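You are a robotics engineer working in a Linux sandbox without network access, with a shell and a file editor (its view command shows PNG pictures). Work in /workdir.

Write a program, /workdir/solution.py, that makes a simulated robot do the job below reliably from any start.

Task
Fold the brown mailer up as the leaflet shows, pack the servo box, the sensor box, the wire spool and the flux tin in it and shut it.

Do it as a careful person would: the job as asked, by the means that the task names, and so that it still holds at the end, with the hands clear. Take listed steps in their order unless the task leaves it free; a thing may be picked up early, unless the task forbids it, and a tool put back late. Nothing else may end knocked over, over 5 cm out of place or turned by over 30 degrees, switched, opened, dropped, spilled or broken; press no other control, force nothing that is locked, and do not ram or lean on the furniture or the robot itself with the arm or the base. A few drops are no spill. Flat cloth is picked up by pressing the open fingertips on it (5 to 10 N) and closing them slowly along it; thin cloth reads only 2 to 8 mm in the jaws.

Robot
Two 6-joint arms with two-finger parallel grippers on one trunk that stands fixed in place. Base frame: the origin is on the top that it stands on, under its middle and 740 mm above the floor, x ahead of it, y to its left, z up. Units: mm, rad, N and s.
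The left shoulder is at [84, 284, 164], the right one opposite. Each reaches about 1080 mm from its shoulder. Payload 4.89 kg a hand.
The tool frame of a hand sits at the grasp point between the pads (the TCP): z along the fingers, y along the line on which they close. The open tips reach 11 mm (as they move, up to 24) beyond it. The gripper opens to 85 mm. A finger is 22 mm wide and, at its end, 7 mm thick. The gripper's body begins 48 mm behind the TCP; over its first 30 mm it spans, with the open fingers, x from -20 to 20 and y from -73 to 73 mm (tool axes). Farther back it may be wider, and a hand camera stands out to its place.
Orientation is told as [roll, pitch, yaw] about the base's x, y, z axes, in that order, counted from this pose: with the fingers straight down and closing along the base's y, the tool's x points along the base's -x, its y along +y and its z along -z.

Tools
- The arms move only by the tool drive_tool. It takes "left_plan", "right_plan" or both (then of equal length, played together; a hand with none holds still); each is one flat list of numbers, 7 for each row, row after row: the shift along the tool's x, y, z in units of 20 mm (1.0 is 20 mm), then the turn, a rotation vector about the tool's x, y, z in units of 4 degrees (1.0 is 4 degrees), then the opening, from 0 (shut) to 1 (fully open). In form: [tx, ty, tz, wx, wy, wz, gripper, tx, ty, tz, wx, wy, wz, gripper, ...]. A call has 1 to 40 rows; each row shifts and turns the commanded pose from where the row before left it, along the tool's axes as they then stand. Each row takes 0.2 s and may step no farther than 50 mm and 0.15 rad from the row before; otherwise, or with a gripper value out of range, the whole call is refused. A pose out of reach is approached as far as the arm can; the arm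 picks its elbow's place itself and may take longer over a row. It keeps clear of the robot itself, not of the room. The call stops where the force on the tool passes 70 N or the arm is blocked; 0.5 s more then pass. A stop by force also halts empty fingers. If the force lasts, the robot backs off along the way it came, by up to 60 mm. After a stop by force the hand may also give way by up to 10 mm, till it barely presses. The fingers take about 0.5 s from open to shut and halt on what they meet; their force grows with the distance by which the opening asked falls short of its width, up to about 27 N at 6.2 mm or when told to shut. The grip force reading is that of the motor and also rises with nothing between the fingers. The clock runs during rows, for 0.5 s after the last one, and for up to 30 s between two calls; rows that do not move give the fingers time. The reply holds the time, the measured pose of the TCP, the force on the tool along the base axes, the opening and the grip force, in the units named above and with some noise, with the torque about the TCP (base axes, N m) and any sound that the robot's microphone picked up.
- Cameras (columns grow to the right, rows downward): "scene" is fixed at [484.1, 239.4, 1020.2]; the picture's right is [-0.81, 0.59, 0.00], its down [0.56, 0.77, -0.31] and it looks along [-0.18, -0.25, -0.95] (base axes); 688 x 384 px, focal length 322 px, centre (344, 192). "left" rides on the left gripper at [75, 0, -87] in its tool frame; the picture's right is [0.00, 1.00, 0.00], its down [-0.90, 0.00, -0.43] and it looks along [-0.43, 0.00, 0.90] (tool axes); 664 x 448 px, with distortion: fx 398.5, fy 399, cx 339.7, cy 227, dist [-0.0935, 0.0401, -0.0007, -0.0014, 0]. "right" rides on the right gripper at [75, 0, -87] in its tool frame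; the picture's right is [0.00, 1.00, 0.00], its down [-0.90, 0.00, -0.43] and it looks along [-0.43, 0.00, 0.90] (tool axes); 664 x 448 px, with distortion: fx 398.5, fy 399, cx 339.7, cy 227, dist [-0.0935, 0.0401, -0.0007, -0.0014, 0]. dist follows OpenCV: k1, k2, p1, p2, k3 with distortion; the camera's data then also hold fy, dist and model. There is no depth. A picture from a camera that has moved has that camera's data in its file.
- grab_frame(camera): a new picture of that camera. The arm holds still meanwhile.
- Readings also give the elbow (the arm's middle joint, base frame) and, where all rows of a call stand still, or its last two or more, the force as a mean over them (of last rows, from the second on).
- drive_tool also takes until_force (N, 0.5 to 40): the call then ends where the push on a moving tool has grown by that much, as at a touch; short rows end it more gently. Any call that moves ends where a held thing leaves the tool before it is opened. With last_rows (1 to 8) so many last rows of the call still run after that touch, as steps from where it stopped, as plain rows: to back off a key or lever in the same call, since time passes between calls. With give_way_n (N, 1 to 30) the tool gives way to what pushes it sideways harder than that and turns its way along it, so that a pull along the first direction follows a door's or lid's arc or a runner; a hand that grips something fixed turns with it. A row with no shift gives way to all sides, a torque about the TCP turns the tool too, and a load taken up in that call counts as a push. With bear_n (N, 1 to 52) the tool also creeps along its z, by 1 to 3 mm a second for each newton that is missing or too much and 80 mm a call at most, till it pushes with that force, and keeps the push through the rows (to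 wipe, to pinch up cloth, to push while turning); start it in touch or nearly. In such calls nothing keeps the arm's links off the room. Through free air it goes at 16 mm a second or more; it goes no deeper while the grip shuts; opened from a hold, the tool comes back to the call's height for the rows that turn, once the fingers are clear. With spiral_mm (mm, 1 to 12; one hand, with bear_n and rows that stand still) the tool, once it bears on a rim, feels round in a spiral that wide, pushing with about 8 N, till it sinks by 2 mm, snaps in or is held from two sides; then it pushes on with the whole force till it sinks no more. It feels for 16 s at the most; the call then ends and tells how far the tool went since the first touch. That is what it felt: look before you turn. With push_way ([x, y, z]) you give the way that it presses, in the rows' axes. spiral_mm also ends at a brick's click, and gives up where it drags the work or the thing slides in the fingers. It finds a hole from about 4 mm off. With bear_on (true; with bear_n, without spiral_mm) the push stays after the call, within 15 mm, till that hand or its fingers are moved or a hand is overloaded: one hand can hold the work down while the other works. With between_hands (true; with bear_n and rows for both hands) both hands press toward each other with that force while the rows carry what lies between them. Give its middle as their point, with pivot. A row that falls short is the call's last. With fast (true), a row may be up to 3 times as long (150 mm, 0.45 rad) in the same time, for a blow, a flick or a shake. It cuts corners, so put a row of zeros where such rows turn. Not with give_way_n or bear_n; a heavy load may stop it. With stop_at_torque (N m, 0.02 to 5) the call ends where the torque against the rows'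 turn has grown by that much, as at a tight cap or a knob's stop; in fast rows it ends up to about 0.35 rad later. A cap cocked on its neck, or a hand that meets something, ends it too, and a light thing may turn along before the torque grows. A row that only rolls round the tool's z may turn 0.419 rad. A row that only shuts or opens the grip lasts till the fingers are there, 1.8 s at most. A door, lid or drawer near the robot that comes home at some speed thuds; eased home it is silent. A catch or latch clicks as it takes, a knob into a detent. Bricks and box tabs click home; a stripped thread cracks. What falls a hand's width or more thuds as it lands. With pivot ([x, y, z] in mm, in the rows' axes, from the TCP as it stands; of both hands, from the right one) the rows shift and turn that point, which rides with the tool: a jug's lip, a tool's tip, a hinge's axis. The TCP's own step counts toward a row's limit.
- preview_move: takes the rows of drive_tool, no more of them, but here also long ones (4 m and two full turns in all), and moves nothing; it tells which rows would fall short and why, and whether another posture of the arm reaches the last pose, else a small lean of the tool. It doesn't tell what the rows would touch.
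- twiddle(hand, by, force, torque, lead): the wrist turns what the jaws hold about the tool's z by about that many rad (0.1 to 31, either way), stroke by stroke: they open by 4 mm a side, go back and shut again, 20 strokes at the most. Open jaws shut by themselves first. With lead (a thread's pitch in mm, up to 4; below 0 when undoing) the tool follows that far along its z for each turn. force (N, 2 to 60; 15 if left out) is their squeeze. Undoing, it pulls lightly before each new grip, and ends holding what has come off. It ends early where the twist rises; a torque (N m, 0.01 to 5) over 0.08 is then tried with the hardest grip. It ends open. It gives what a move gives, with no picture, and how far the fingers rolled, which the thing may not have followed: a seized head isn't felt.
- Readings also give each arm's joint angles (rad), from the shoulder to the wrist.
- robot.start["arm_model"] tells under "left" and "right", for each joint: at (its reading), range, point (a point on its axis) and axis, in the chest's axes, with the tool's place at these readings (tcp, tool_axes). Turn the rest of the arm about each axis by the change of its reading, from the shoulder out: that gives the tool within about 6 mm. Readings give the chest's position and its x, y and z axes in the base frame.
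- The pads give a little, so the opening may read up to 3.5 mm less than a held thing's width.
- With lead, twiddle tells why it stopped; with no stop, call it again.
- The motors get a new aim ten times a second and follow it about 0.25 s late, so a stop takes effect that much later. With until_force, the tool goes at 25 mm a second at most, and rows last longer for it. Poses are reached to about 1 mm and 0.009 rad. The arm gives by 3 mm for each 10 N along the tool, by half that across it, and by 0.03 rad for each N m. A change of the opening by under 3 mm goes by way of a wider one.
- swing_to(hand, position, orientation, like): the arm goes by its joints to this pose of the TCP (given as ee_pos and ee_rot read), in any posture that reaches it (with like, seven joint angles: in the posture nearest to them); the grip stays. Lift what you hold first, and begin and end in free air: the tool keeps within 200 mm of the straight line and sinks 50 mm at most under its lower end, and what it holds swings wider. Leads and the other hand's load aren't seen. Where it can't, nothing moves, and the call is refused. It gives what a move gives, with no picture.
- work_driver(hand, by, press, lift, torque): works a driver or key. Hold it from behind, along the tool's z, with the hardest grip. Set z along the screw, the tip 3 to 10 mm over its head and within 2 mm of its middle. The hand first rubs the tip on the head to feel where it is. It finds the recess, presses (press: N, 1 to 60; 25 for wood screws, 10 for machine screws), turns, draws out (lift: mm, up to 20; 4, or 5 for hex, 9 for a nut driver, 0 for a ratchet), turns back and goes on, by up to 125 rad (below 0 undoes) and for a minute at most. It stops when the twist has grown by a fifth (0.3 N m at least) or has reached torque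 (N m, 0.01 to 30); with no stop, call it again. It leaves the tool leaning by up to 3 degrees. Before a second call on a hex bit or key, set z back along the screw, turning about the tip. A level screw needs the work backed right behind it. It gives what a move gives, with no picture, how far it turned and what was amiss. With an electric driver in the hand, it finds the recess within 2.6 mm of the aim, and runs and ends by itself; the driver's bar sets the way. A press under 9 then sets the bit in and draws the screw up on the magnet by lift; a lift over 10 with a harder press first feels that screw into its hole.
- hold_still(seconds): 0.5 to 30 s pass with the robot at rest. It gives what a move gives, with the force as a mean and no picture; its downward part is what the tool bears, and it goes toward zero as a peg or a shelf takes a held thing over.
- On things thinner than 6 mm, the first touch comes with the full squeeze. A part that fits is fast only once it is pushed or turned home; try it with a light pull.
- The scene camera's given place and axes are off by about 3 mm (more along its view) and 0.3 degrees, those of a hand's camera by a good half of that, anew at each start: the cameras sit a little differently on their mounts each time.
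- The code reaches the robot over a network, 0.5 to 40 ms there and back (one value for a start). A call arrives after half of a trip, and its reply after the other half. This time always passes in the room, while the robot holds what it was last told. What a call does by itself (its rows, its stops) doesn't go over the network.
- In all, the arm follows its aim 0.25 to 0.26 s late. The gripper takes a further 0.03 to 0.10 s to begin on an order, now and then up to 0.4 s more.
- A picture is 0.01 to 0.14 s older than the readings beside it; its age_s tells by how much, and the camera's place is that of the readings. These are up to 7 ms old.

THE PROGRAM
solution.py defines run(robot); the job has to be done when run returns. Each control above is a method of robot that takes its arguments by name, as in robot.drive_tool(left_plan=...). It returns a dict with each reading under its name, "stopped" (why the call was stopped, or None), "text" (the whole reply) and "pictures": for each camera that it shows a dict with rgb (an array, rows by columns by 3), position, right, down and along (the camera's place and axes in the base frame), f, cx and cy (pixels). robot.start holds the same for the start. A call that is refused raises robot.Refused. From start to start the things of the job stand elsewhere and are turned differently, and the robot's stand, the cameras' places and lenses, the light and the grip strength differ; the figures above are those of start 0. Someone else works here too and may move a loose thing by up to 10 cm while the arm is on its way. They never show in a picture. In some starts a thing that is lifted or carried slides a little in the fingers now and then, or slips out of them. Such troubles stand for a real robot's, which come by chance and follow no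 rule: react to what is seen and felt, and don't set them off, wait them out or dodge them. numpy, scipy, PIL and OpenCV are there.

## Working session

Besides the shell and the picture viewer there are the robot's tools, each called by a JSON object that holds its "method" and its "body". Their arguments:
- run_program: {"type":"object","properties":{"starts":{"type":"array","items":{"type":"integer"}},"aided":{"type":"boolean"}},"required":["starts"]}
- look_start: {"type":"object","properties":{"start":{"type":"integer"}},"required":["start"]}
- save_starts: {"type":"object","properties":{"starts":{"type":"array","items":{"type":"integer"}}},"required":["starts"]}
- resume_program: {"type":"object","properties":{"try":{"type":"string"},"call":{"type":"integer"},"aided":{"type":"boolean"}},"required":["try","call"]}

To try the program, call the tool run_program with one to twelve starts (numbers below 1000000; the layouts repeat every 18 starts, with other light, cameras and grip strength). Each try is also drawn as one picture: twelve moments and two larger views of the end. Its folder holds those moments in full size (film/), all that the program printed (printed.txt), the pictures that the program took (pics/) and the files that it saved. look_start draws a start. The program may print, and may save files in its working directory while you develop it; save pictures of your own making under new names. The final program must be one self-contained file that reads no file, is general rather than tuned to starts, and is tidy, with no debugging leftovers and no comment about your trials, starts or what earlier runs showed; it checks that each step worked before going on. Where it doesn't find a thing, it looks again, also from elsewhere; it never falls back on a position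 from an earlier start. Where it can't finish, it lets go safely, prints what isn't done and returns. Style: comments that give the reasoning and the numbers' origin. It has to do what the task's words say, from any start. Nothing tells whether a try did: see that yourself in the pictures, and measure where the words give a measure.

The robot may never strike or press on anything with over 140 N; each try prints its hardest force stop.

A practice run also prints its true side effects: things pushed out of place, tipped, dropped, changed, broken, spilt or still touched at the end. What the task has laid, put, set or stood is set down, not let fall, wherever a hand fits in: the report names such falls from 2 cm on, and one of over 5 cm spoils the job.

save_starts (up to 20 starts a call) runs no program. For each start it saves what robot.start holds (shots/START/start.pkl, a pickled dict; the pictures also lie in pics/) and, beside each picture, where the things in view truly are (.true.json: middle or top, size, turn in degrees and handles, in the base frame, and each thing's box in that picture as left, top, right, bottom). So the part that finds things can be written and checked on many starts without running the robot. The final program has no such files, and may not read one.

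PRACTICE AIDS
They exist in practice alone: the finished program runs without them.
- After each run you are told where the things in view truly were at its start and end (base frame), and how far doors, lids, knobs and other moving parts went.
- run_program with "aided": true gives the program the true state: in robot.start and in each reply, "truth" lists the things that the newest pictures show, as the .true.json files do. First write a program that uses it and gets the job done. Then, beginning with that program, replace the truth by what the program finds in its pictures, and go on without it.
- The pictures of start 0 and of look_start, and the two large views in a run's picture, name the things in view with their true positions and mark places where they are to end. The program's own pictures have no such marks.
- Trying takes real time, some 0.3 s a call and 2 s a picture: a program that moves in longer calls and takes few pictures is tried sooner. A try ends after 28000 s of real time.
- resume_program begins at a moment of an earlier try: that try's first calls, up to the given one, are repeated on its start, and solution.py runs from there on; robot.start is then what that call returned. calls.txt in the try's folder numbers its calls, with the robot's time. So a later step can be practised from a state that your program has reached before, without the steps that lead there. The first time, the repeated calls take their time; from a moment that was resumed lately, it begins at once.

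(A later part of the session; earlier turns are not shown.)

{"method": "run_program", "body": {"starts": [0,2,7,1,10,11,16,9], "aided": true}}

```text
start 0: the program ran to its end; ended at 150 s after 79 calls; force stops 0; side effects: mailer is still touched; picture: runs/042_start0/film.png
truly, at the start (base frame, mm): brown mailer middle [306.0, -88.0, 2.0], turned 73.0 degrees; servo box middle [228.0, 219.0, 17.0], turned 17.0 degrees; brown mailer inside top [302.0, -87.0, 3.0], turned 73.0 degrees; sensor box middle [289.0, 351.0, 17.0], turned 7.0 degrees; wire spool middle [315.0, 239.0, 17.0], turned 13.0 degrees; flux tin middle [201.0, 331.0, 17.0], turned 33.0 degrees; brown mailer right front ear middle [420.0, -3.0, 2.0], turned to -0.0 degrees (shut 90.0, open 0.0); packing board middle [258.0, 287.0, 4.0], turned 13.0 degrees; brown mailer right wall top middle [351.0, 60.0, 2.0], turned to 0.0 degrees (shut 90.0, open 0.0); brown mailer right inner wall middle [361.0, 91.0, 2.0], turned to 0.0 degrees (shut 90.0, open 0.0); brown mailer right outer wall middle [342.0, 29.0, 2.0], turned to -0.0 degrees (shut 90.0, open 0.0); brown mailer front wall middle [387.0, -113.0, 2.0], turned to 0.0 degrees (shut 90.0, open 0.0); brown mailer right back ear middle [259.0, 47.0, 2.0], turned to 0.0 degrees (shut 90.0, open 0.0); brown mailer back wall middle [224.0, -62.0, 2.0], turned to -0.0 degrees (shut 90.0, open 0.0); brown mailer left front ear middle [352.0, -222.0, 2.0], turned to -0.0 degrees (shut 90.0, open 0.0); brown mailer right lid wing middle [173.0, 61.0, 2.0], turned to 0.0 degrees (shut 90.0, open 0.0)
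truly, at the end (base frame, mm): brown mailer middle [299.0, -85.0, 2.0], turned 77.0 degrees; servo box middle [228.0, 219.0, 17.0], turned 17.0 degrees; brown mailer inside top [295.0, -84.0, 3.0], turned 77.0 degrees; sensor box middle [289.0, 351.0, 17.0], turned 7.0 degrees; wire spool middle [315.0, 239.0, 17.0], turned 13.0 degrees; flux tin middle [201.0, 331.0, 17.0], turned 33.0 degrees; brown mailer front wall middle [382.0, -103.0, 4.0], turned to 3.9 degrees (shut 90.0, open 0.0); brown mailer left outer wall middle [272.0, -204.0, 2.0], turned to 0.1 degrees (shut 90.0, open 0.0); brown mailer back wall middle [215.0, -66.0, 2.0], turned to 0.0 degrees (shut 90.0, open 0.0); brown mailer left back ear middle [191.0, -178.0, 2.0], turned to 0.0 degrees (shut 90.0, open 0.0); brown mailer right front ear middle [406.0, 9.0, 3.0], turned to 0.0 degrees (shut 90.0, open 0.0); brown mailer left wall top middle [265.0, -236.0, 2.0], turned to -0.0 degrees (shut 90.0, open 0.0); brown mailer left front ear middle [356.0, -215.0, 3.0], turned to 0.0 degrees (shut 90.0, open 0.0); brown mailer left inner wall middle [258.0, -267.0, 2.0], turned to -0.0 degrees (shut 90.0, open 0.0); brown mailer lid middle [134.0, -47.0, 2.0], turned to -0.0 degrees (shut 90.0, open 0.0); brown mailer left lid wing middle [110.0, -148.0, 2.0], turned to 0.0 degrees (shut 90.0, open 0.0)
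truly, parts that move: brown mailer right front ear turns from 90 (shut) to 0 (open) degrees: -0 at the start, -0 to -0 on the way, 0 at the end; brown mailer right wall top turns from 90 (shut) to 0 (open) degrees: 0 at the start, 0 to 0 on the way, -0 at the end; brown mailer right inner wall turns from 90 (shut) to 0 (open) degrees: 0 at the start, 0 to 0 on the way, -0 at the end; brown mailer right outer wall turns from 90 (shut) to 0 (open) degrees: -0 at the start, -0 to 0.2 on the way, 0.1 at the end; brown mailer front wall turns from 90 (shut) to 0 (open) degrees: 0 at the start, 0 to 17.4 on the way, 3.9 at the end; brown mailer right back ear turns from 90 (shut) to 0 (open) degrees: 0 at the start, 0 to 0 on the way, 0 at the end; brown mailer back wall turns from 90 (shut) to 0 (open) degrees: -0 at the start, -0 to -0 on the way, 0 at the end; brown mailer left front ear turns from 90 (shut) to 0 (open) degrees: -0 at the start, -0 to -0 on the way, 0 at the end

start 2: the program ran to its end; ended at 151 s after 63 calls; force stops 0; side effects: mailer is still touched; picture: runs/042_start2/film.png
truly, at the start (base frame, mm): brown mailer middle [323.0, -148.0, 2.0], turned 96.0 degrees; servo box middle [182.0, 310.0, 17.0], turned -95.0 degrees; brown mailer inside top [319.0, -149.0, 3.0], turned 96.0 degrees; sensor box middle [282.0, 203.0, 17.0], turned -105.0 degrees; wire spool middle [168.0, 221.0, 17.0], turned -99.0 degrees; flux tin middle [296.0, 292.0, 17.0], turned -79.0 degrees; packing board middle [234.0, 256.0, 4.0], turned -99.0 degrees; brown mailer right front ear middle [395.0, -26.0, 2.0], turned to -0.0 degrees (shut 90.0, open 0.0); brown mailer front wall middle [408.0, -140.0, 2.0], turned to -0.0 degrees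 (shut 90.0, open 0.0); brown mailer left front ear middle [418.0, -254.0, 2.0], turned to -0.0 degrees (shut 90.0, open 0.0); brown mailer right outer wall middle [311.0, -26.0, 2.0], turned to -0.0 degrees (shut 90.0, open 0.0); brown mailer right wall top middle [308.0, 6.0, 2.0], turned to 0.0 degrees (shut 90.0, open 0.0); brown mailer right inner wall middle [305.0, 38.0, 2.0], turned to 0.0 degrees (shut 90.0, open 0.0); brown mailer left outer wall middle [335.0, -270.0, 2.0], turned to -0.0 degrees (shut 90.0, open 0.0); brown mailer left wall top middle [338.0, -302.0, 2.0], turned to 0.0 degrees (shut 90.0, open 0.0); brown mailer right back ear middle [228.0, -42.0, 2.0], turned to 0.0 degrees (shut 90.0, open 0.0)
truly, at the end (base frame, mm): brown mailer middle [321.0, -148.0, 2.0], turned 98.0 degrees; servo box middle [182.0, 310.0, 17.0], turned -95.0 degrees; sensor box middle [282.0, 203.0, 17.0], turned -105.0 degrees; wire spool middle [168.0, 221.0, 17.0], turned -99.0 degrees; flux tin middle [296.0, 292.0, 17.0], turned -79.0 degrees; brown mailer left outer wall middle [337.0, -269.0, 2.0], turned to 0.0 degrees (shut 90.0, open 0.0); brown mailer back wall middle [236.0, -159.0, 2.0], turned to 0.0 degrees (shut 90.0, open 0.0); brown mailer left back ear middle [252.0, -273.0, 2.0], turned to 0.0 degrees (shut 90.0, open 0.0); brown mailer front wall middle [378.0, -140.0, 30.0], turned to 87.2 degrees (shut 90.0, open 0.0); brown mailer left wall top middle [341.0, -302.0, 2.0], turned to -0.0 degrees (shut 90.0, open 0.0); brown mailer left front ear middle [399.0, -253.0, 29.0], turned to -13.0 degrees (shut 90.0, open 0.0); brown mailer right front ear middle [368.0, -26.0, 29.0], turned to -13.0 degrees (shut 90.0, open 0.0); brown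 mailer left inner wall middle [345.0, -333.0, 2.0], turned to -0.0 degrees (shut 90.0, open 0.0); brown mailer lid middle [153.0, -171.0, 2.0], turned to -0.0 degrees (shut 90.0, open 0.0); brown mailer right outer wall middle [304.0, -27.0, 2.0], turned to 0.0 degrees (shut 90.0, open 0.0); brown mailer right wall top middle [300.0, 5.0, 2.0], turned to -0.0 degrees (shut 90.0, open 0.0)
truly, parts that move: brown mailer right front ear turns from 90 (shut) to 0 (open) degrees: -0 at the start, -27.9 to -0 on the way, -13 at the end; brown mailer front wall turns from 90 (shut) to 0 (open) degrees: -0 at the start, -0 to 146.8 on the way, 87.2 at the end; brown mailer left front ear turns from 90 (shut) to 0 (open) degrees: -0 at the start, -27.9 to -0 on the way, -13 at the end; brown mailer right outer wall turns from 90 (shut) to 0 (open) degrees: -0 at the start, -0 to -0 on the way, 0 at the end; brown mailer right wall top turns from 90 (shut) to 0 (open) degrees: 0 at the start, 0 to 0 on the way, -0 at the end; brown mailer right inner wall turns from 90 (shut) to 0 (open) degrees: 0 at the start, 0 to 0 on the way, 0 at the end; brown mailer left outer wall turns from 90 (shut) to 0 (open) degrees: -0 at the start, -0 to 0.1 on the way, 0 at the end; brown mailer left wall top turns from 90 (shut) to 0 (open) degrees: 0 at the start, 0 to 0 on the way, -0 at the end

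start 7: the program ran to its end; ended at 151 s after 68 calls; force stops 0; side effects: none; picture: runs/042_start7/film.png
truly, at the start (base frame, mm): brown mailer middle [212.0, -92.0, 2.0], turned 62.0 degrees; servo box middle [186.0, 205.0, 17.0], turned 103.0 degrees; brown mailer inside top [209.0, -90.0, 3.0], turned 62.0 degrees; wire spool middle [172.0, 294.0, 17.0], turned 99.0 degrees; flux tin middle [73.0, 187.0, 17.0], turned 119.0 degrees; brown mailer right front ear middle [340.0, -29.0, 2.0], turned to -0.0 degrees (shut 90.0, open 0.0); brown mailer right inner wall middle [298.0, 74.0, 2.0], turned to 0.0 degrees (shut 90.0, open 0.0); brown mailer right wall top middle [284.0, 46.0, 2.0], turned to 0.0 degrees (shut 90.0, open 0.0); brown mailer right outer wall middle [269.0, 17.0, 2.0], turned to -0.0 degrees (shut 90.0, open 0.0); packing board middle [120.0, 240.0, 4.0], turned 99.0 degrees; brown mailer front wall middle [288.0, -131.0, 2.0], turned to 0.0 degrees (shut 90.0, open 0.0); brown mailer right back ear middle [191.0, 49.0, 2.0], turned to 0.0 degrees (shut 90.0, open 0.0); brown mailer right lid wing middle [109.0, 79.0, 2.0], turned to 0.0 degrees (shut 90.0, open 0.0); brown mailer back wall middle [136.0, -52.0, 2.0], turned to -0.0 degrees (shut 90.0, open 0.0)
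truly, at the end (base frame, mm): brown mailer middle [209.0, -89.0, 2.0], turned 64.0 degrees; servo box middle [186.0, 205.0, 17.0], turned 103.0 degrees; brown mailer inside top [205.0, -87.0, 3.0], turned 64.0 degrees; sensor box middle [59.0, 276.0, 17.0], turned 93.0 degrees; wire spool middle [172.0, 294.0, 17.0], turned 99.0 degrees; flux tin middle [73.0, 187.0, 17.0], turned 119.0 degrees; brown mailer left outer wall middle [155.0, -199.0, 2.0], turned to 0.1 degrees (shut 90.0, open 0.0); brown mailer back wall middle [132.0, -52.0, 2.0], turned to 0.0 degrees (shut 90.0, open 0.0); brown mailer left back ear middle [83.0, -155.0, 2.0], turned to 0.2 degrees (shut 90.0, open 0.0); brown mailer front wall middle [261.0, -115.0, 30.0], turned to 87.0 degrees (shut 90.0, open 0.0); brown mailer left wall top middle [141.0, -228.0, 2.0], turned to -0.0 degrees (shut 90.0, open 0.0); brown mailer left front ear middle [216.0, -220.0, 29.0], turned to -12.7 degrees (shut 90.0, open 0.0); brown mailer left inner wall middle [127.0, -257.0, 2.0], turned to -0.0 degrees (shut 90.0, open 0.0); brown mailer left lid wing middle [11.0, -107.0, 2.0], turned to 0.0 degrees (shut 90.0, open 0.0); brown mailer lid middle [57.0, -15.0, 2.0], turned to -0.0 degrees (shut 90.0, open 0.0); brown mailer right back ear middle [184.0, 51.0, 2.0], turned to 0.0 degrees (shut 90.0, open 0.0)
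truly, parts that move: brown mailer right front ear turns from 90 (shut) to 0 (open) degrees: -0 at the start, -27.9 to -0 on the way, -12.7 at the end; brown mailer right inner wall turns from 90 (shut) to 0 (open) degrees: 0 at the start, 0 to 0 on the way, 0 at the end; brown mailer right wall top turns from 90 (shut) to 0 (open) degrees: 0 at the start, 0 to 0 on the way, -0 at the end; brown mailer right outer wall turns from 90 (shut) to 0 (open) degrees: -0 at the start, -0 to 0.1 on the way, 0 at the end; brown mailer front wall turns from 90 (shut) to 0 (open) degrees: 0 at the start, 0 to 146.7 on the way, 87 at the end; brown mailer right back ear turns from 90 (shut) to 0 (open) degrees: 0 at the start, 0 to 0 on the way, 0 at the end; brown mailer right lid wing turns from 90 (shut) to 0 (open) degrees: 0 at the start, 0 to 0 on the way, 0 at the end; brown mailer back wall turns from 90 (shut) to 0 (open) degrees: -0 at the start, -0 to -0 on the way, 0 at the end

start 1: the program ran to its end; ended at 151 s after 67 calls; force stops 0; side effects: mailer is still touched; picture: runs/042_start1/film.png
truly, at the start (base frame, mm): brown mailer middle [32.0, -217.0, 2.0], turned -38.0 degrees; servo box middle [443.0, -481.0, 17.0], turned 131.0 degrees; sensor box middle [297.0, -478.0, 17.0], turned 121.0 degrees; wire spool middle [389.0, -409.0, 17.0], turned 127.0 degrees; flux tin middle [351.0, -550.0, 17.0], turned 147.0 degrees; mailer leaflet middle [367.0, 54.0, 133.0], turned -42.0 degrees; brown mailer tuck flap middle [186.0, -21.0, 2.0], turned to -0.0 degrees (shut 90.0, open 0.0); brown mailer lid middle [136.0, -84.0, 2.0], turned to -0.0 degrees (shut 90.0, open 0.0); packing board middle [368.0, -481.0, 4.0], turned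 127.0 degrees
truly, at the end (base frame, mm): brown mailer middle [18.0, -148.0, 2.0], turned -36.0 degrees; servo box middle [443.0, -481.0, 17.0], turned 131.0 degrees; brown mailer inside top [20.0, -145.0, 3.0], turned -36.0 degrees; sensor box middle [297.0, -478.0, 17.0], turned 121.0 degrees; wire spool middle [389.0, -409.0, 17.0], turned 127.0 degrees; flux tin middle [351.0, -550.0, 17.0], turned 147.0 degrees; brown mailer front wall middle [-31.0, -214.0, 15.0], turned to 27.2 degrees (shut 90.0, open 0.0); brown mailer right outer wall middle [117.0, -221.0, 2.0], turned to 0.1 degrees (shut 90.0, open 0.0); brown mailer right back ear middle [160.0, -148.0, 2.0], turned to 0.1 degrees (shut 90.0, open 0.0); brown mailer back wall middle [69.0, -79.0, 2.0], turned to 0.0 degrees (shut 90.0, open 0.0); brown mailer left front ear middle [-123.0, -145.0, 14.0], turned to 0.0 degrees (shut 90.0, open 0.0); brown mailer right wall top middle [143.0, -240.0, 2.0], turned to 0.0 degrees (shut 90.0, open 0.0); brown mailer right front ear middle [62.0, -281.0, 14.0], turned to 0.0 degrees (shut 90.0, open 0.0); brown mailer right inner wall middle [168.0, -259.0, 2.0], turned to 0.0 degrees (shut 90.0, open 0.0); brown mailer right lid wing middle [202.0, -72.0, 2.0], turned to 0.1 degrees (shut 90.0, open 0.0); brown mailer lid middle [119.0, -12.0, 2.0], turned to -0.1 degrees (shut 90.0, open 0.0)
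truly, parts that move: brown mailer tuck flap turns from 90 (shut) to 0 (open) degrees: -0 at the start, -0 to 0.2 on the way, 0.2 at the end; brown mailer lid turns from 90 (shut) to 0 (open) degrees: -0 at the start, -0.1 to -0 on the way, -0.1 at the end; brown mailer right lid wing turns from 90 (shut) to 0 (open) degrees: 0 at the start, 0 to 0.1 on the way, 0.1 at the end; brown mailer right back ear turns from 90 (shut) to 0 (open) degrees: 0 at the start, 0 to 0.1 on the way, 0.1 at the end; brown mailer left lid wing turns from 90 (shut) to 0 (open) degrees: 0 at the start, 0 to 0.1 on the way, 0.1 at the end; brown mailer back wall turns from 90 (shut) to 0 (open) degrees: -0 at the start, -0 to 0.1 on the way, 0 at the end; brown mailer right outer wall turns from 90 (shut) to 0 (open) degrees: -0 at the start, -0 to 0.1 on the way, 0.1 at the end; brown mailer right wall top turns from 90 (shut) to 0 (open) degrees: 0 at the start, 0 to 0 on the way, 0 at the end

start 10: the program ran to its end; ended at 159 s after 70 calls; force stops 0; side effects: mailer is still touched; mailer front is still touched; picture: runs/042_start10/film.png
truly, at the start (base frame, mm): brown mailer middle [21.0, -196.0, 2.0], turned -24.0 degrees; servo box middle [506.0, -485.0, 17.0], turned 91.0 degrees; brown mailer inside top [22.0, -192.0, 3.0], turned -24.0 degrees; sensor box middle [397.0, -389.0, 17.0], turned 81.0 degrees; wire spool middle [512.0, -395.0, 17.0], turned 87.0 degrees; flux tin middle [391.0, -479.0, 17.0], turned 107.0 degrees; mailer leaflet middle [341.0, 66.0, 133.0], turned -41.0 degrees; brown mailer right lid wing middle [184.0, -81.0, 2.0], turned to 0.0 degrees (shut 90.0, open 0.0); brown mailer right back ear middle [160.0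, -165.0, 2.0], turned to 0.0 degrees (shut 90.0, open 0.0); brown mailer tuck flap middle [121.0, 33.0, 2.0], turned to -0.0 degrees (shut 90.0, open 0.0); brown mailer lid middle [89.0, -41.0, 2.0], turned to -0.0 degrees (shut 90.0, open 0.0); brown mailer right inner wall middle [192.0, -271.0, 2.0], turned to 0.0 degrees (shut 90.0, open 0.0); brown mailer right wall top middle [163.0, -258.0, 2.0], turned to 0.0 degrees (shut 90.0, open 0.0); brown mailer right outer wall middle [133.0, -245.0, 2.0], turned to -0.0 degrees (shut 90.0, open 0.0); brown mailer back wall middle [55.0, -117.0, 2.0], turned to -0.0 degrees (shut 90.0, open 0.0)
truly, at the end (base frame, mm): brown mailer middle [21.0, -193.0, 2.0], turned -24.0 degrees; servo box middle [506.0, -485.0, 17.0], turned 91.0 degrees; brown mailer inside top [23.0, -190.0, 3.0], turned -24.0 degrees; sensor box middle [397.0, -389.0, 17.0], turned 81.0 degrees; flux tin middle [391.0, -479.0, 17.0], turned 107.0 degrees; brown mailer left front ear middle [-97.0, -185.0, 28.0], turned to -32.8 degrees (shut 90.0, open 0.0); brown mailer front wall middle [8.0, -223.0, 17.0], turned to 148.0 degrees (shut 90.0, open 0.0); brown mailer back wall middle [55.0, -115.0, 2.0], turned to 0.0 degrees (shut 90.0, open 0.0); brown mailer right outer wall middle [133.0, -243.0, 2.0], turned to 0.1 degrees (shut 90.0, open 0.0); brown mailer right back ear middle [160.0, -162.0, 2.0], turned to 0.1 degrees (shut 90.0, open 0.0); brown mailer left outer wall middle [-91.0, -144.0, 2.0], turned to 0.0 degrees (shut 90.0, open 0.0); brown mailer right front ear middle [106.0, -275.0, 28.0], turned to -32.8 degrees (shut 90.0, open 0.0); brown mailer right wall top middle [163.0, -256.0, 2.0], turned to -0.0 degrees (shut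 90.0, open 0.0); brown mailer left wall top middle [-121.0, -131.0, 2.0], turned to -0.0 degrees (shut 90.0, open 0.0); brown mailer left back ear middle [-50.0, -70.0, 2.0], turned to 0.2 degrees (shut 90.0, open 0.0); brown mailer right inner wall middle [192.0, -268.0, 2.0], turned to -0.0 degrees (shut 90.0, open 0.0)
truly, parts that move: brown mailer right lid wing turns from 90 (shut) to 0 (open) degrees: 0 at the start, 0 to 0 on the way, 0 at the end; brown mailer right back ear turns from 90 (shut) to 0 (open) degrees: 0 at the start, 0 to 0.1 on the way, 0.1 at the end; brown mailer tuck flap turns from 90 (shut) to 0 (open) degrees: -0 at the start, -0 to -0 on the way, -0 at the end; brown mailer lid turns from 90 (shut) to 0 (open) degrees: -0 at the start, -0.1 to -0 on the way, -0 at the end; brown mailer right inner wall turns from 90 (shut) to 0 (open) degrees: 0 at the start, 0 to 0 on the way, -0 at the end; brown mailer right wall top turns from 90 (shut) to 0 (open) degrees: 0 at the start, 0 to 0 on the way, -0 at the end; brown mailer right outer wall turns from 90 (shut) to 0 (open) degrees: -0 at the start, -0 to 0.3 on the way, 0.1 at the end; brown mailer back wall turns from 90 (shut) to 0 (open) degrees: -0 at the start, -0 to 0.2 on the way, 0 at the end

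start 11: the program ran to its end; ended at 154 s after 68 calls; force stops 0; side effects: mailer is still touched; mailer flap is still touched; picture: runs/042_start11/film.png
truly, at the start (base frame, mm): brown mailer middle [126.0, 80.0, 2.0], turned -87.0 degrees; servo box middle [312.0, -266.0, 17.0], turned 170.0 degrees; brown mailer inside top [130.0, 81.0, 3.0], turned -87.0 degrees; sensor box middle [197.0, -355.0, 17.0], turned 160.0 degrees; wire spool middle [225.0, -244.0, 17.0], turned 166.0 degrees; flux tin middle [284.0, -377.0, 17.0], turned -174.0 degrees; packing board middle [254.0, -313.0, 4.0], turned 166.0 degrees; brown mailer right lid wing middle [301.0, -14.0, 2.0], turned to 0.0 degrees (shut 90.0, open 0.0); mailer leaflet middle [528.0, 144.0, 133.0], turned -100.0 degrees; brown mailer tuck flap middle [375.0, 93.0, 2.0], turned to -0.0 degrees (shut 90.0, open 0.0); brown mailer lid middle [295.0, 89.0, 2.0], turned to -0.0 degrees (shut 90.0, open 0.0); brown mailer right back ear middle [216.0, -30.0, 2.0], turned to 0.0 degrees (shut 90.0, open 0.0); brown mailer back wall middle [211.0, 85.0, 2.0], turned to -0.0 degrees (shut 90.0, open 0.0); brown mailer right outer wall middle [132.0, -42.0, 2.0], turned to -0.0 degrees (shut 90.0, open 0.0); brown mailer right wall top middle [134.0, -74.0, 2.0], turned to 0.0 degrees (shut 90.0, open 0.0); brown mailer left lid wing middle [291.0, 192.0, 2.0], turned to 0.0 degrees (shut 90.0, open 0.0)
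truly, at the end (base frame, mm): brown mailer middle [71.0, 97.0, 2.0], turned -88.0 degrees; servo box middle [312.0, -266.0, 17.0], turned 170.0 degrees; brown mailer inside top [75.0, 98.0, 3.0], turned -88.0 degrees; wire spool middle [225.0, -244.0, 17.0], turned 166.0 degrees; flux tin middle [284.0, -377.0, 17.0], turned -174.0 degrees; brown mailer tuck flap middle [175.0, 102.0, 177.0], turned to 42.3 degrees (shut 90.0, open 0.0); brown mailer front wall middle [-14.0, 94.0, 2.0], turned to 0.1 degrees (shut 90.0, open 0.0); brown mailer left outer wall middle [66.0, 220.0, 2.0], turned to 0.1 degrees (shut 90.0, open 0.0); brown mailer left front ear middle [-18.0, 209.0, 2.0], turned to 0.1 degrees (shut 90.0, open 0.0); brown mailer left wall top middle [65.0, 252.0, 2.0], turned to 0.0 degrees (shut 90.0, open 0.0); brown mailer back wall middle [145.0, 101.0, 25.0], turned to 52.8 degrees (shut 90.0, open 0.0); brown mailer lid middle [175.0, 102.0, 101.0], turned to 24.2 degrees (shut 90.0, open 0.0); brown mailer left back ear middle [139.0, 215.0, 24.0], turned to 0.0 degrees (shut 90.0, open 0.0); brown mailer left inner wall middle [63.0, 284.0, 2.0], turned to -0.0 degrees (shut 90.0, open 0.0); brown mailer left lid wing middle [171.0, 205.0, 102.0], turned to 0.1 degrees (shut 90.0, open 0.0); brown mailer right lid wing middle [180.0, -1.0, 102.0], turned to 0.5 degrees (shut 90.0, open 0.0)
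truly, parts that move: brown mailer right lid wing turns from 90 (shut) to 0 (open) degrees: 0 at the start, 0 to 0.5 on the way, 0.5 at the end; brown mailer tuck flap turns from 90 (shut) to 0 (open) degrees: -0 at the start, -0 to 53.9 on the way, 42.3 at the end; brown mailer lid turns from 90 (shut) to 0 (open) degrees: -0 at the start, -0 to 24.2 on the way, 24.2 at the end; brown mailer right back ear turns from 90 (shut) to 0 (open) degrees: 0 at the start, 0 to 0.2 on the way, 0.2 at the end; brown mailer back wall turns from 90 (shut) to 0 (open) degrees: -0 at the start, -0.1 to 52.8 on the way, 52.8 at the end; brown mailer right outer wall turns from 90 (shut) to 0 (open) degrees: -0 at the start, -0 to -0 on the way, 0 at the end; brown mailer right wall top turns from 90 (shut) to 0 (open) degrees: 0 at the start, 0 to 0 on the way, -0 at the end; brown mailer left lid wing turns from 90 (shut) to 0 (open) degrees: 0 at the start, 0 to 0.1 on the way, 0.1 at the end

start 16: the program ran to its end; ended at 151 s after 64 calls; force stops 0; side effects: mailer is still touched; picture: runs/042_start16/film.png
truly, at the start (base frame, mm): brown mailer middle [149.0, -39.0, 2.0], turned -96.0 degrees; servo box middle [196.0, -413.0, 17.0], turned -25.0 degrees; brown mailer inside top [153.0, -40.0, 3.0], turned -96.0 degrees; sensor box middle [330.0, -356.0, 17.0], turned -35.0 degrees; wire spool middle [275.0, -456.0, 17.0], turned -29.0 degrees; flux tin middle [252.0, -312.0, 17.0], turned -9.0 degrees; mailer leaflet middle [527.0, 122.0, 133.0], turned -86.0 degrees; brown mailer tuck flap middle [397.0, -67.0, 2.0], turned to -0.0 degrees (shut 90.0, open 0.0); packing board middle [264.0, -382.0, 4.0], turned -29.0 degrees;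 brown mailer left lid wing middle [330.0, 44.0, 2.0], turned to 0.0 degrees (shut 90.0, open 0.0); brown mailer lid middle [317.0, -58.0, 2.0], turned to -0.0 degrees (shut 90.0, open 0.0); brown mailer right lid wing middle [307.0, -161.0, 2.0], turned to 0.0 degrees (shut 90.0, open 0.0); brown mailer left back ear middle [245.0, 65.0, 2.0], turned to 0.0 degrees (shut 90.0, open 0.0); brown mailer back wall middle [234.0, -49.0, 2.0], turned to -0.0 degrees (shut 90.0, open 0.0); brown mailer right back ear middle [220.0, -163.0, 2.0], turned to 0.0 degrees (shut 90.0, open 0.0); brown mailer right inner wall middle [128.0, -225.0, 2.0], turned to 0.0 degrees (shut 90.0, open 0.0)
truly, at the end (base frame, mm): brown mailer middle [131.0, -20.0, 2.0], turned -97.0 degrees; servo box middle [196.0, -413.0, 17.0], turned -25.0 degrees; brown mailer inside top [135.0, -20.0, 3.0], turned -97.0 degrees; sensor box middle [330.0, -356.0, 17.0], turned -35.0 degrees; flux tin middle [252.0, -312.0, 17.0], turned -9.0 degrees; brown mailer back wall middle [216.0, -31.0, 2.0], turned to 0.0 degrees (shut 90.0, open 0.0); brown mailer front wall middle [46.0, -9.0, 2.0], turned to 0.1 degrees (shut 90.0, open 0.0); brown mailer right outer wall middle [115.0, -141.0, 2.0], turned to 0.0 degrees (shut 90.0, open 0.0); brown mailer right back ear middle [199.0, -144.0, 2.0], turned to 0.0 degrees (shut 90.0, open 0.0); brown mailer left outer wall middle [147.0, 102.0, 2.0], turned to 0.2 degrees (shut 90.0, open 0.0); brown mailer left back ear middle [229.0, 83.0, 2.0], turned to 0.2 degrees (shut 90.0, open 0.0); brown mailer lid middle [299.0, -42.0, 2.0], turned to 0.0 degrees (shut 90.0, open 0.0); brown mailer right wall top middle [110.0, -173.0, 2.0], turned to 0.0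 degrees (shut 90.0, open 0.0); brown mailer left wall top middle [151.0, 134.0, 2.0], turned to -0.0 degrees (shut 90.0, open 0.0); brown mailer right front ear middle [32.0, -122.0, 2.0], turned to -0.0 degrees (shut 90.0, open 0.0); brown mailer left front ear middle [62.0, 105.0, 2.0], turned to 0.0 degrees (shut 90.0, open 0.0)
truly, parts that move: brown mailer tuck flap turns from 90 (shut) to 0 (open) degrees: -0 at the start, -0 to 56.4 on the way, 28.5 at the end; brown mailer left lid wing turns from 90 (shut) to 0 (open) degrees: 0 at the start, 0 to 0.5 on the way, 0.5 at the end; brown mailer lid turns from 90 (shut) to 0 (open) degrees: -0 at the start, -0 to -0 on the way, 0 at the end; brown mailer right lid wing turns from 90 (shut) to 0 (open) degrees: 0 at the start, 0 to 0.1 on the way, 0.1 at the end; brown mailer left back ear turns from 90 (shut) to 0 (open) degrees: 0 at the start, 0 to 0.2 on the way, 0.2 at the end; brown mailer back wall turns from 90 (shut) to 0 (open) degrees: -0 at the start, -0.1 to -0 on the way, 0 at the end; brown mailer right back ear turns from 90 (shut) to 0 (open) degrees: 0 at the start, 0 to 0 on the way, 0 at the end; brown mailer right inner wall turns from 90 (shut) to 0 (open) degrees: 0 at the start, 0 to 0 on the way, 0 at the end

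start 9: the program ran to its end; ended at 151 s after 63 calls; force stops 0; side effects: none; picture: runs/042_start9/film.png
truly, at the start (base frame, mm): brown mailer middle [252.0, -144.0, 2.0], turned 57.0 degrees; servo box middle [146.0, 192.0, 17.0], turned 101.0 degrees; brown mailer inside top [249.0, -142.0, 3.0], turned 57.0 degrees; wire spool middle [135.0, 281.0, 17.0], turned 97.0 degrees; flux tin middle [32.0, 177.0, 17.0], turned 117.0 degrees; brown mailer right inner wall middle [353.0, 13.0, 2.0], turned to 0.0 degrees (shut 90.0, open 0.0); brown mailer right wall top middle [336.0, -14.0, 2.0], turned to 0.0 degrees (shut 90.0, open 0.0); brown mailer right front ear middle [385.0, -93.0, 2.0], turned to -0.0 degrees (shut 90.0, open 0.0); brown mailer right outer wall middle [319.0, -41.0, 2.0], turned to -0.0 degrees (shut 90.0, open 0.0); brown mailer right back ear middle [244.0, -2.0, 2.0], turned to 0.0 degrees (shut 90.0, open 0.0); brown mailer front wall middle [324.0, -190.0, 2.0], turned to 0.0 degrees (shut 90.0, open 0.0); brown mailer right lid wing middle [165.0, 35.0, 2.0], turned to 0.0 degrees (shut 90.0, open 0.0); brown mailer back wall middle [180.0, -97.0, 2.0], turned to -0.0 degrees (shut 90.0, open 0.0); packing board middle [81.0, 229.0, 4.0], turned 97.0 degrees; brown mailer lid middle [110.0, -52.0, 2.0], turned to -0.0 degrees (shut 90.0, open 0.0); brown mailer left front ear middle [261.0, -286.0, 2.0], turned to -0.0 degrees (shut 90.0, open 0.0)
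truly, at the end (base frame, mm): brown mailer middle [252.0, -142.0, 2.0], turned 58.0 degrees; servo box middle [146.0, 192.0, 17.0], turned 101.0 degrees; brown mailer inside top [248.0, -140.0, 3.0], turned 58.0 degrees; sensor box middle [21.0, 267.0, 17.0], turned 91.0 degrees; wire spool middle [135.0, 281.0, 17.0], turned 97.0 degrees; brown mailer right outer wall middle [317.0, -39.0, 2.0], turned to 0.1 degrees (shut 90.0, open 0.0); brown mailer back wall middle [179.0, -97.0, 2.0], turned to 0.0 degrees (shut 90.0, open 0.0); brown mailer right back ear middle [241.0, 0.0, 2.0], turned to 0.1 degrees (shut 90.0, open 0.0); brown mailer front wall middle [301.0, -173.0, 30.0], turned to 87.2 degrees (shut 90.0, open 0.0); brown mailer right wall top middle [334.0, -11.0, 2.0], turned to -0.0 degrees (shut 90.0, open 0.0); brown mailer right front ear middle [366.0, -79.0, 29.0], turned to -12.8 degrees (shut 90.0, open 0.0); brown mailer right inner wall middle [351.0, 16.0, 2.0], turned to -0.0 degrees (shut 90.0, open 0.0); brown mailer right lid wing middle [162.0, 35.0, 2.0], turned to 0.0 degrees (shut 90.0, open 0.0); brown mailer lid middle [108.0, -53.0, 2.0], turned to -0.0 degrees (shut 90.0, open 0.0); brown mailer left back ear middle [119.0, -195.0, 2.0], turned to 0.1 degrees (shut 90.0, open 0.0); brown mailer left outer wall middle [187.0, -246.0, 2.0], turned to 0.0 degrees (shut 90.0, open 0.0)
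truly, parts that move: brown mailer right inner wall turns from 90 (shut) to 0 (open) degrees: 0 at the start, 0 to 0 on the way, -0 at the end; brown mailer right wall top turns from 90 (shut) to 0 (open) degrees: 0 at the start, 0 to 0 on the way, -0 at the end; brown mailer right front ear turns from 90 (shut) to 0 (open) degrees: -0 at the start, -27.9 to -0 on the way, -12.8 at the end; brown mailer right outer wall turns from 90 (shut) to 0 (open) degrees: -0 at the start, -0 to 0.1 on the way, 0.1 at the end; brown mailer right back ear turns from 90 (shut) to 0 (open) degrees: 0 at the start, 0 to 0.1 on the way, 0.1 at the end; brown mailer front wall turns from 90 (shut) to 0 (open) degrees: 0 at the start, 0 to 146.9 on the way, 87.2 at the end; brown mailer right lid wing turns from 90 (shut) to 0 (open) degrees: 0 at the start, 0 to 0 on the way, 0 at the end; brown mailer back wall turns from 90 (shut) to 0 (open) degrees: -0 at the start, -0 to -0 on the way, 0 at the end
```

```bash
cd /workdir; sed -n 1,20p /tmp/ps.txt | cut -c1-150; ls runs/042_start0; cut -c1-230 runs/042_start0/log.txt
```

```text
02:41:31
  PID %CPU   RSS COMMAND
 4108  0.2     0 [kdamond.0]
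    1  0.1 11856 /process_api --firecracker-init --addr 0.0.0.0:2024 --max-ws-buffer-size 32768 --block-local-connections --log-vsock-port 5002 --cont
02:41:51
  PID %CPU   RSS COMMAND
 4108  0.2     0 [kdamond.0]
    1  0.1 11856 /process_api --firecracker-init --addr 0.0.0.0:2024 --max-ws-buffer-size 32768 --block-local-connections --log-vsock-port 5002 --cont
02:42:11
  PID %CPU   RSS COMMAND
 4108  0.2     0 [kdamond.0]
    1  0.1 11856 /process_api --firecracker-init --addr 0.0.0.0:2024 --max-ws-buffer-size 32768 --block-local-connections --log-vsock-port 5002 --cont
02:42:31
  PID %CPU   RSS COMMAND
 4108  0.2     0 [kdamond.0]
    1  0.1 11856 /process_api --firecracker-init --addr 0.0.0.0:2024 --max-ws-buffer-size 32768 --block-local-connections --log-vsock-port 5002 --cont
calls.txt
film
film.png
log.txt
pics
printed.txt
recs.pkl
rows.txt
solution.py
[0 t0]     room True table [  0. -70.] 0 leaflet [-194.1 -102.1] 88 [] board [255. 285.] 12 [(array([258., 287.]), 13.0)] blank [305. -85.  75.]
[7 t14]     room True table [-10. -70.] 0 leaflet [-185.5  -97.5] 85 [] board [255. 285.] 12 [(array([258., 287.]), 13.0)] blank [305. -85.  75.]
[10 t27]       judge [10] left match 1.00 stray 0.00 sig [0.9 1.6 0.4] [] 0.0s
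[12 t32]       judge [12] left match 0.99 stray 0.00 sig [0.9 1.5 0.3] [] 0.0s
[14 t37]       judge [14] left match 0.97 stray 0.00 sig [1.  1.2 0.3] [] 0.0s
[17 t43]       judge [17] right match 1.00 stray 0.00 sig [0.8 1.  0.3] [] 0.0s
[19 t49]       judge [19] right match 0.98 stray 0.00 sig [0.8 1.  0.3] [] 0.0s
[21 t51]       judge [21] right match 0.91 stray 0.00 sig [1.1 1.4 0.4] [] 0.0s
[21 t51]     mounts [ 0.7 -0.3  1.   0.8  0.9  0.4] [-0.8 -1.3 -0.8 -0.3 -0.3  0.1]
[21 t51]     calibrated err [ 0.3  0.6 -0.2]  
[21 t51]     things 0 scene
[21 t51]     things 0 right
[21 t51]     things 0 left sens [-0.9 -0.9  0.8 -0.5] wire [ 0.  -1.4  0.   0. ]
[21 t51]     things 2 left serv [-0.9 -1.5  1.   0. ] sens [-0.7 -0.8  0.8 -0.5] wire [ 0.8 -0.9  0.   0. ] flux [-0.5 -1.7  0.  -0.5]
[21 t51]     things 4 right
[21 t51]     things 6 right sens [-3.1 -1.5  4.1 -0.5] wire [-1.7 -0.1  0.   0. ] flux [-2.1 -1.6  0.  -0.5]
[21 t51]     things 7 scene
[23 t56]       judge [23] right match 1.00 stray 0.00 sig [1.3 2.  0.6] [] 0.0s
[23 t56]     glance moved [ 0.6 -0.2  0.1] err [ 0.3 -0.  -0. ]  
[30 t74]       judge [30] left match 0.88 stray 0.00 sig [1.2 2.  0.6] [] 0.0s
[30 t74]     glance moved [-0.2  0.7  0. ] err [-0.   0.1  0. ]  
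[30 t74]   prepared left [  55.  -105.9   68.8] [   0.    0. -100.] hold (array([-54.,   0.,  23.]), array([   0.,    0., -100.])) cpu 15 real 151 mem 247
[30 t74] start the front wall
[63 t122] (the left hand met nothing to press on)
[70 t133]       judge [70] right match 0.99 stray 0.00 sig [1.  1.1 0.3] [1.5] 0.0s
[70 t133]     look err [-0.2 -1.3  0.3] front=4(-1) 
[72 t135]       judge [72] right match 1.00 stray 0.00 sig [1.  1.3 0.4] [] 0.0s
[72 t135]     glance moved [-0.4 -0.2 -0. ] err [-0.4 -0.9  0.3]  
[78 t148]       judge [78] left match 1.00 stray 0.01 sig [1.  1.8 0.5] [] 0.0s
[78 t148]     glance moved [-0.8  0.6 -0. ] err [0.7 1.2 0.3]  
[78 t148]   prepared left [  32.  -105.9   68.8] [   0.    0. -100.] hold (array([-54.,  28.,  23.]), array([   0.,    0., -100.])) cpu 16 real 332 mem 247
[78 t148] start the front wall
[79 t150] ENOUGH
[79 t150] END cpu 16 real 336 4668 2
```

```bash
cd /workdir && grep -c python /tmp/ps.txt; sort -k2 -n -r /tmp/ps.txt | grep -v ':..$' | head -3 | cut -c1-150; for s in 2 7 9 1 10 11 16; do echo == $s; grep -v "judge.*match \(1.00\|0.9\)" runs/042_start$s/log.txt | grep -v "things [0-9]* [a-z]*$" | grep -v "things\|prepared" | cut -c1-210; done
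```

```text
64
 4690  100  4016 ps -eo pid,pcpu,rss,args --sort=-pcpu
== 2
[0 t0]     room True table [-10. -50.] 0 leaflet [-186.1  -96.3] 91 [] board [235. 260.] 80 [(array([234., 256.]), -99.0)] blank [ 320. -145.   95.]
[7 t17]     room True table [-10. -60.] 0 leaflet [-181.5  -92.5] 91 [] board [235. 260.] 80 [(array([234., 256.]), -99.0)] blank [ 320. -145.   95.]
[22 t66]     mounts [ 0.   2.   1.1 -0.6 -0.1 -0.5] [-0.1 -0.1  1.9 -0.5  0.1  0.3]
[22 t66]     calibrated err [-0.7  0.5 -0.4]  
[24 t70]     glance moved [-0.3 -0.5 -0.1] err [-1.2  0.9 -0.5]  
[31 t79]       judge [30] left match 0.79 stray 0.03 sig [1.3 1.8 0.6] [] 0.9s
[31 t79]     glance moved [1.2 0.8 0.2] err [-0.5 -0.4 -0.2]  
[31 t79] start the front wall
[47 t110]     look err [-0.6 -0.2  0.3] front=24(-1) 
[52 t118]     glance moved [-1.  -0.8  0.1] err [-1.2  0.9  0.5]  
[58 t130]     glance moved [ 0.8  0.3 -0. ] err [-1.1  0.1  0.5]  
[58 t130] fold the front wall
[63 t151] ENOUGH
[63 t151] END cpu 17 real 324 4635 2
== 7
[0 t0]     room True table [-60. -60.] -0 leaflet [-249.9  -75.4] 80 [] board [120. 250.] 100 [(array([120., 240.]), 99.0)] blank [195. -85.  60.]
[7 t19]     room True table [-60. -60.] -0 leaflet [-239.5  -75.4] 80 [] board [120. 240.] 100 [(array([120., 240.]), 99.0)] blank [205. -90.  60.]
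[21 t61]     mounts [ 0.8 -1.4 -2.3  1.2  0.6 -0.7] [-0.3  1.3  1.  -1.1  0.3  1. ]
[21 t61]     calibrated err [-0.   0.   0.6]  
[23 t65]     glance moved [ 0.5  0.2 -0.1] err [ 0.4 -0.4  0.5]  
[29 t77]     glance moved [ 0.3 -0.2  0. ] err [ 0.3 -0.8  0.5]  
[29 t77] start the front wall
[48 t108]     look err [-0.7  0.2 -0.2] front=22(+0) 
[54 t116]     glance moved [-0.7  0.2  0.2] err [-0.8  0.9  0.1]  
[60 t125]     glance moved [ 1.3 -0.9 -0.1] err [-1.1 -0.6 -0.1]  
[60 t125] fold the front wall
[67 t147]     look err [-0.8 -0.2 -0.1] front=87(-0) fe+=-14(+0) fe-=-13(-1) 
[67 t147]   slide left clamp [208.9 -89.8  63.9] [264.9 -33.8 168.9] 8
[68 t151] ENOUGH
[68 t151] END cpu 19 real 324 4671 2
== 9
[0 t0]     room True table [-10. -60.] 0 leaflet [-195.1  -96.7] 87 [] board [ 80. 230.] 96 [(array([ 81., 229.]), 97.0)] blank [ 250. -140.   55.]
[6 t15]     room True table [-10. -60.] 0 leaflet [-195.1  -96.7] 86 [] board [ 80. 230.] 96 [(array([ 81., 229.]), 97.0)] blank [ 250. -145.   55.]
[20 t56]     mounts [ 2.1  0.5  1.   0.1  1.3 -0.8] [-1.  -0.6  0.6  0.  -0.7  0.8]
[20 t56]     calibrated err [-0.2 -0.5  0.2]  
[22 t59]     glance moved [ 0.1 -0.3  0.1] err [-0.3 -0.7  0.3]  
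[29 t68]     glance moved [-0.4  1.  -0.1] err [0.3 0.1 0.2]  
[29 t68] start the front wall
[41 t94]     look err [-0.5  1.1 -0.1] front=24(-1) 
[47 t104]     glance moved [ 0.6  0.3 -0.1] err [-0.8  0.3 -0.2]  
[55 t120]     glance moved [ 0.  -0.8  0.2] err [-1.5 -0.2  0.1]  
[55 t120] fold the front wall
[62 t147]     look err [ 0.1 -0.8 -0. ] front=87(-0) fe+=-13(-1) fe-=-13(+0) 
[62 t147]   slide left clamp [ 252.7 -143.3   58. ] [ 336.7 -227.3   58. ] 4
[63 t151] ENOUGH
[63 t151] END cpu 19 real 336 4623 2
== 1
[0 t0]     room True table [ 220. -100.] 45 leaflet [368.6  48.6] -43 [(array([367.,  54.]), -42.0)] board [ 370. -485.] 128 [(array([ 368., -481.]), 127.0)] blank [  25. -220.  -40.]
[6 t15]     room True table [240. -90.] 44 leaflet [372.4  50. ] -43 [(array([367.,  54.]), -42.0)] board [ 370. -485.] 128 [(array([ 368., -481.]), 127.0)] blank [  30. -215.  -40.]
[20 t65]     mounts [-0.4  0.4  0.3 -1.2 -0.2 -0.6] [-0.  -1.9  2.1  0.9  0.2  0.3]
[20 t65]     calibrated err [ 0.2  0.1 -0.1]  
[20 t65]   slide left drag [  32.2 -217.   -38.1] [-233.8  -63.   -38.1] 24
[23 t71]     glance moved [-0.7 -1.2 -0. ] err [ 0.3 -1.2 -0.1]  
[35 t94]     look err [ 1.6  0.3 -0.1]  
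[38 t98]     glance moved [ 0.1 -0.4 -0.1] err [ 1.9 -0.  -0.2]  
[45 t108]     glance moved [-0.1  0.7  0.3] err [ 0.6 -0.1  0.1]  
[45 t108] start the front wall
[67 t151] ENOUGH
[67 t151] END cpu 18 real 309 4675 2
== 10
[0 t0]     room True table [230. -80.] 45 leaflet [379.7  84.7] -53 [(array([341.,  66.]), -41.0)] board [ 445. -425.] 88 [] blank [  20. -190.  -25.]
[7 t13]     room True table [220. -90.] 45 leaflet [348.6  63.6] -42 [(array([341.,  66.]), -41.0)] board [ 450. -435.] 88 [] blank [  20. -190.  -25.]
[21 t61]     mounts [-0.6 -0.   1.3  0.5 -0.1 -0.5] [ 0.3 -2.2  2.   1.1  0.2  0.1]
[21 t61]     calibrated err [-0.5  0.6  0.3]  
[24 t68]     glance moved [ 1.3  0.1 -0.1] err [0.6 1.2 0.2]  
[32 t83]     glance moved [-0.6  0.3  0. ] err [-0.   1.3  0.3]  
[32 t83] start the front wall
[52 t123]       judge [52] right match 0.87 stray 0.00 sig [2.  1.4 0.5] [2.9] 0.0s
[52 t123]     look err [-1.5  1.  -0.3] front=38(-1) fe+=10(-10) 
[58 t131]     glance moved [0.4 1.3 0.8] err [ 0.1  0.9 -0.6] front=28(+9) 
[67 t142]       judge [66] right match 0.61 stray 0.00 sig [2.4 1.7 0.6] [] 0.9s
[67 t142]     glance moved [ 0.2  0.2 -0. ] err [0.2 1.1 0.4] front=28(+9) 
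[67 t142] fold the front wall
[70 t159] ENOUGH
[70 t159] END cpu 18 real 342 4631 2
== 11
[0 t0]     room True table [350.  30.] 0 leaflet [529.6 136.7] -101 [(array([528., 144.]), -100.0)] board [ 255. -310.] 164 [(array([ 254., -313.]), 166.0)] blank [125.  70. -85.]
[7 t11]     room True table [350.  30.] 0 leaflet [525.6 138.8] -103 [(array([528., 144.]), -100.0)] board [ 255. -310.] 164 [(array([ 254., -313.]), 166.0)] blank [125.  75. -85.]
[9 t19]       judge [9] left match 0.85 stray 0.01 sig [1.1 2.  0.4] [] 0.0s
[20 t46]     mounts [ 1.1 -2.2  2.1  1.3  0.2 -0.8] [-2.6 -1.8  1.3  0.  -2.1  0.1]
[20 t46]     calibrated err [-0.6  0.2 -0. ]  
[20 t46]   slide left drag [126.2  80.6 -87. ] [ 14.2 122.6 -87. ] 9
[22 t54]     glance moved [ 0.1  0.2 -0.1] err [-0.7  0.3 -0.1]  
[32 t80]     look err [-0.2 -0.3  0.1]  
[34 t82]     glance moved [-0.1  0.2  0.1] err [-0.4 -0.4  0.2]  
[41 t97]     glance moved [-0.8 -0.4 -0.2] err [-0.  -1.2  0. ]  
[41 t97] start the tuck flap
[54 t126]     look err [ 0.   0.  -0.3] tuck=27(-1) 
[59 t133]     glance moved [-0.   0.2 -0.2] err [-0.3 -1.  -0.5]  
[66 t145]     glance moved [-0.7 -0.2  0.1] err [-0.1 -1.7 -0.4]  
[66 t145] raise the back wall
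[68 t154] ENOUGH
[68 t154] END cpu 20 real 338 4632 2
== 16
[0 t0]     room True table [340.  30.] 0 leaflet [521.6 119.6] -89 [(array([527., 122.]), -86.0)] board [ 265. -385.] 152 [(array([ 264., -382.]), -29.0)] blank [150. -45. -95.]
[7 t13]     room True table [340.  30.] 0 leaflet [524.1 119.6] -85 [(array([527., 122.]), -86.0)] board [ 265. -385.] 152 [(array([ 264., -382.]), -29.0)] blank [150. -45. -95.]
[21 t63]     mounts [ 0.3  0.1 -0.9 -0.2 -0.4  0. ] [ 0.2 -1.7 -0.6  0.1  0.4  0.2]
[21 t63]     calibrated err [ 1.5 -0.6 -0.2]  
[21 t63]   slide left drag [148.3 -40.4 -96.2] [ 22.3 113.6 -96.2] 12
[24 t72]     glance moved [ 0.1  0.4 -0.1] err [ 1.1 -0.5 -0.3]  
[34 t92]     look err [ 1.2 -0.8  0.4]  
[36 t97]     glance moved [ 0.  -1.3 -0.1] err [ 2.4 -0.7  0.4]  
[43 t110]     glance moved [0. 0. 0.] err [ 2.4 -0.6  0.4]  
[43 t110] start the tuck flap
[56 t136]     look err [ 2.2 -1.4 -0.3] tuck=28(+1) 
[56 t136]   slide left drag [129.3 -21.  -97.3] [ 17.3 119.  -97.3] 11
[62 t148]     glance moved [ 0.7  0.7 -0.1] err [ 0.4 -0.9 -0.4]  
[64 t151] ENOUGH
[64 t151] END cpu 23 real 295 4659 2
```

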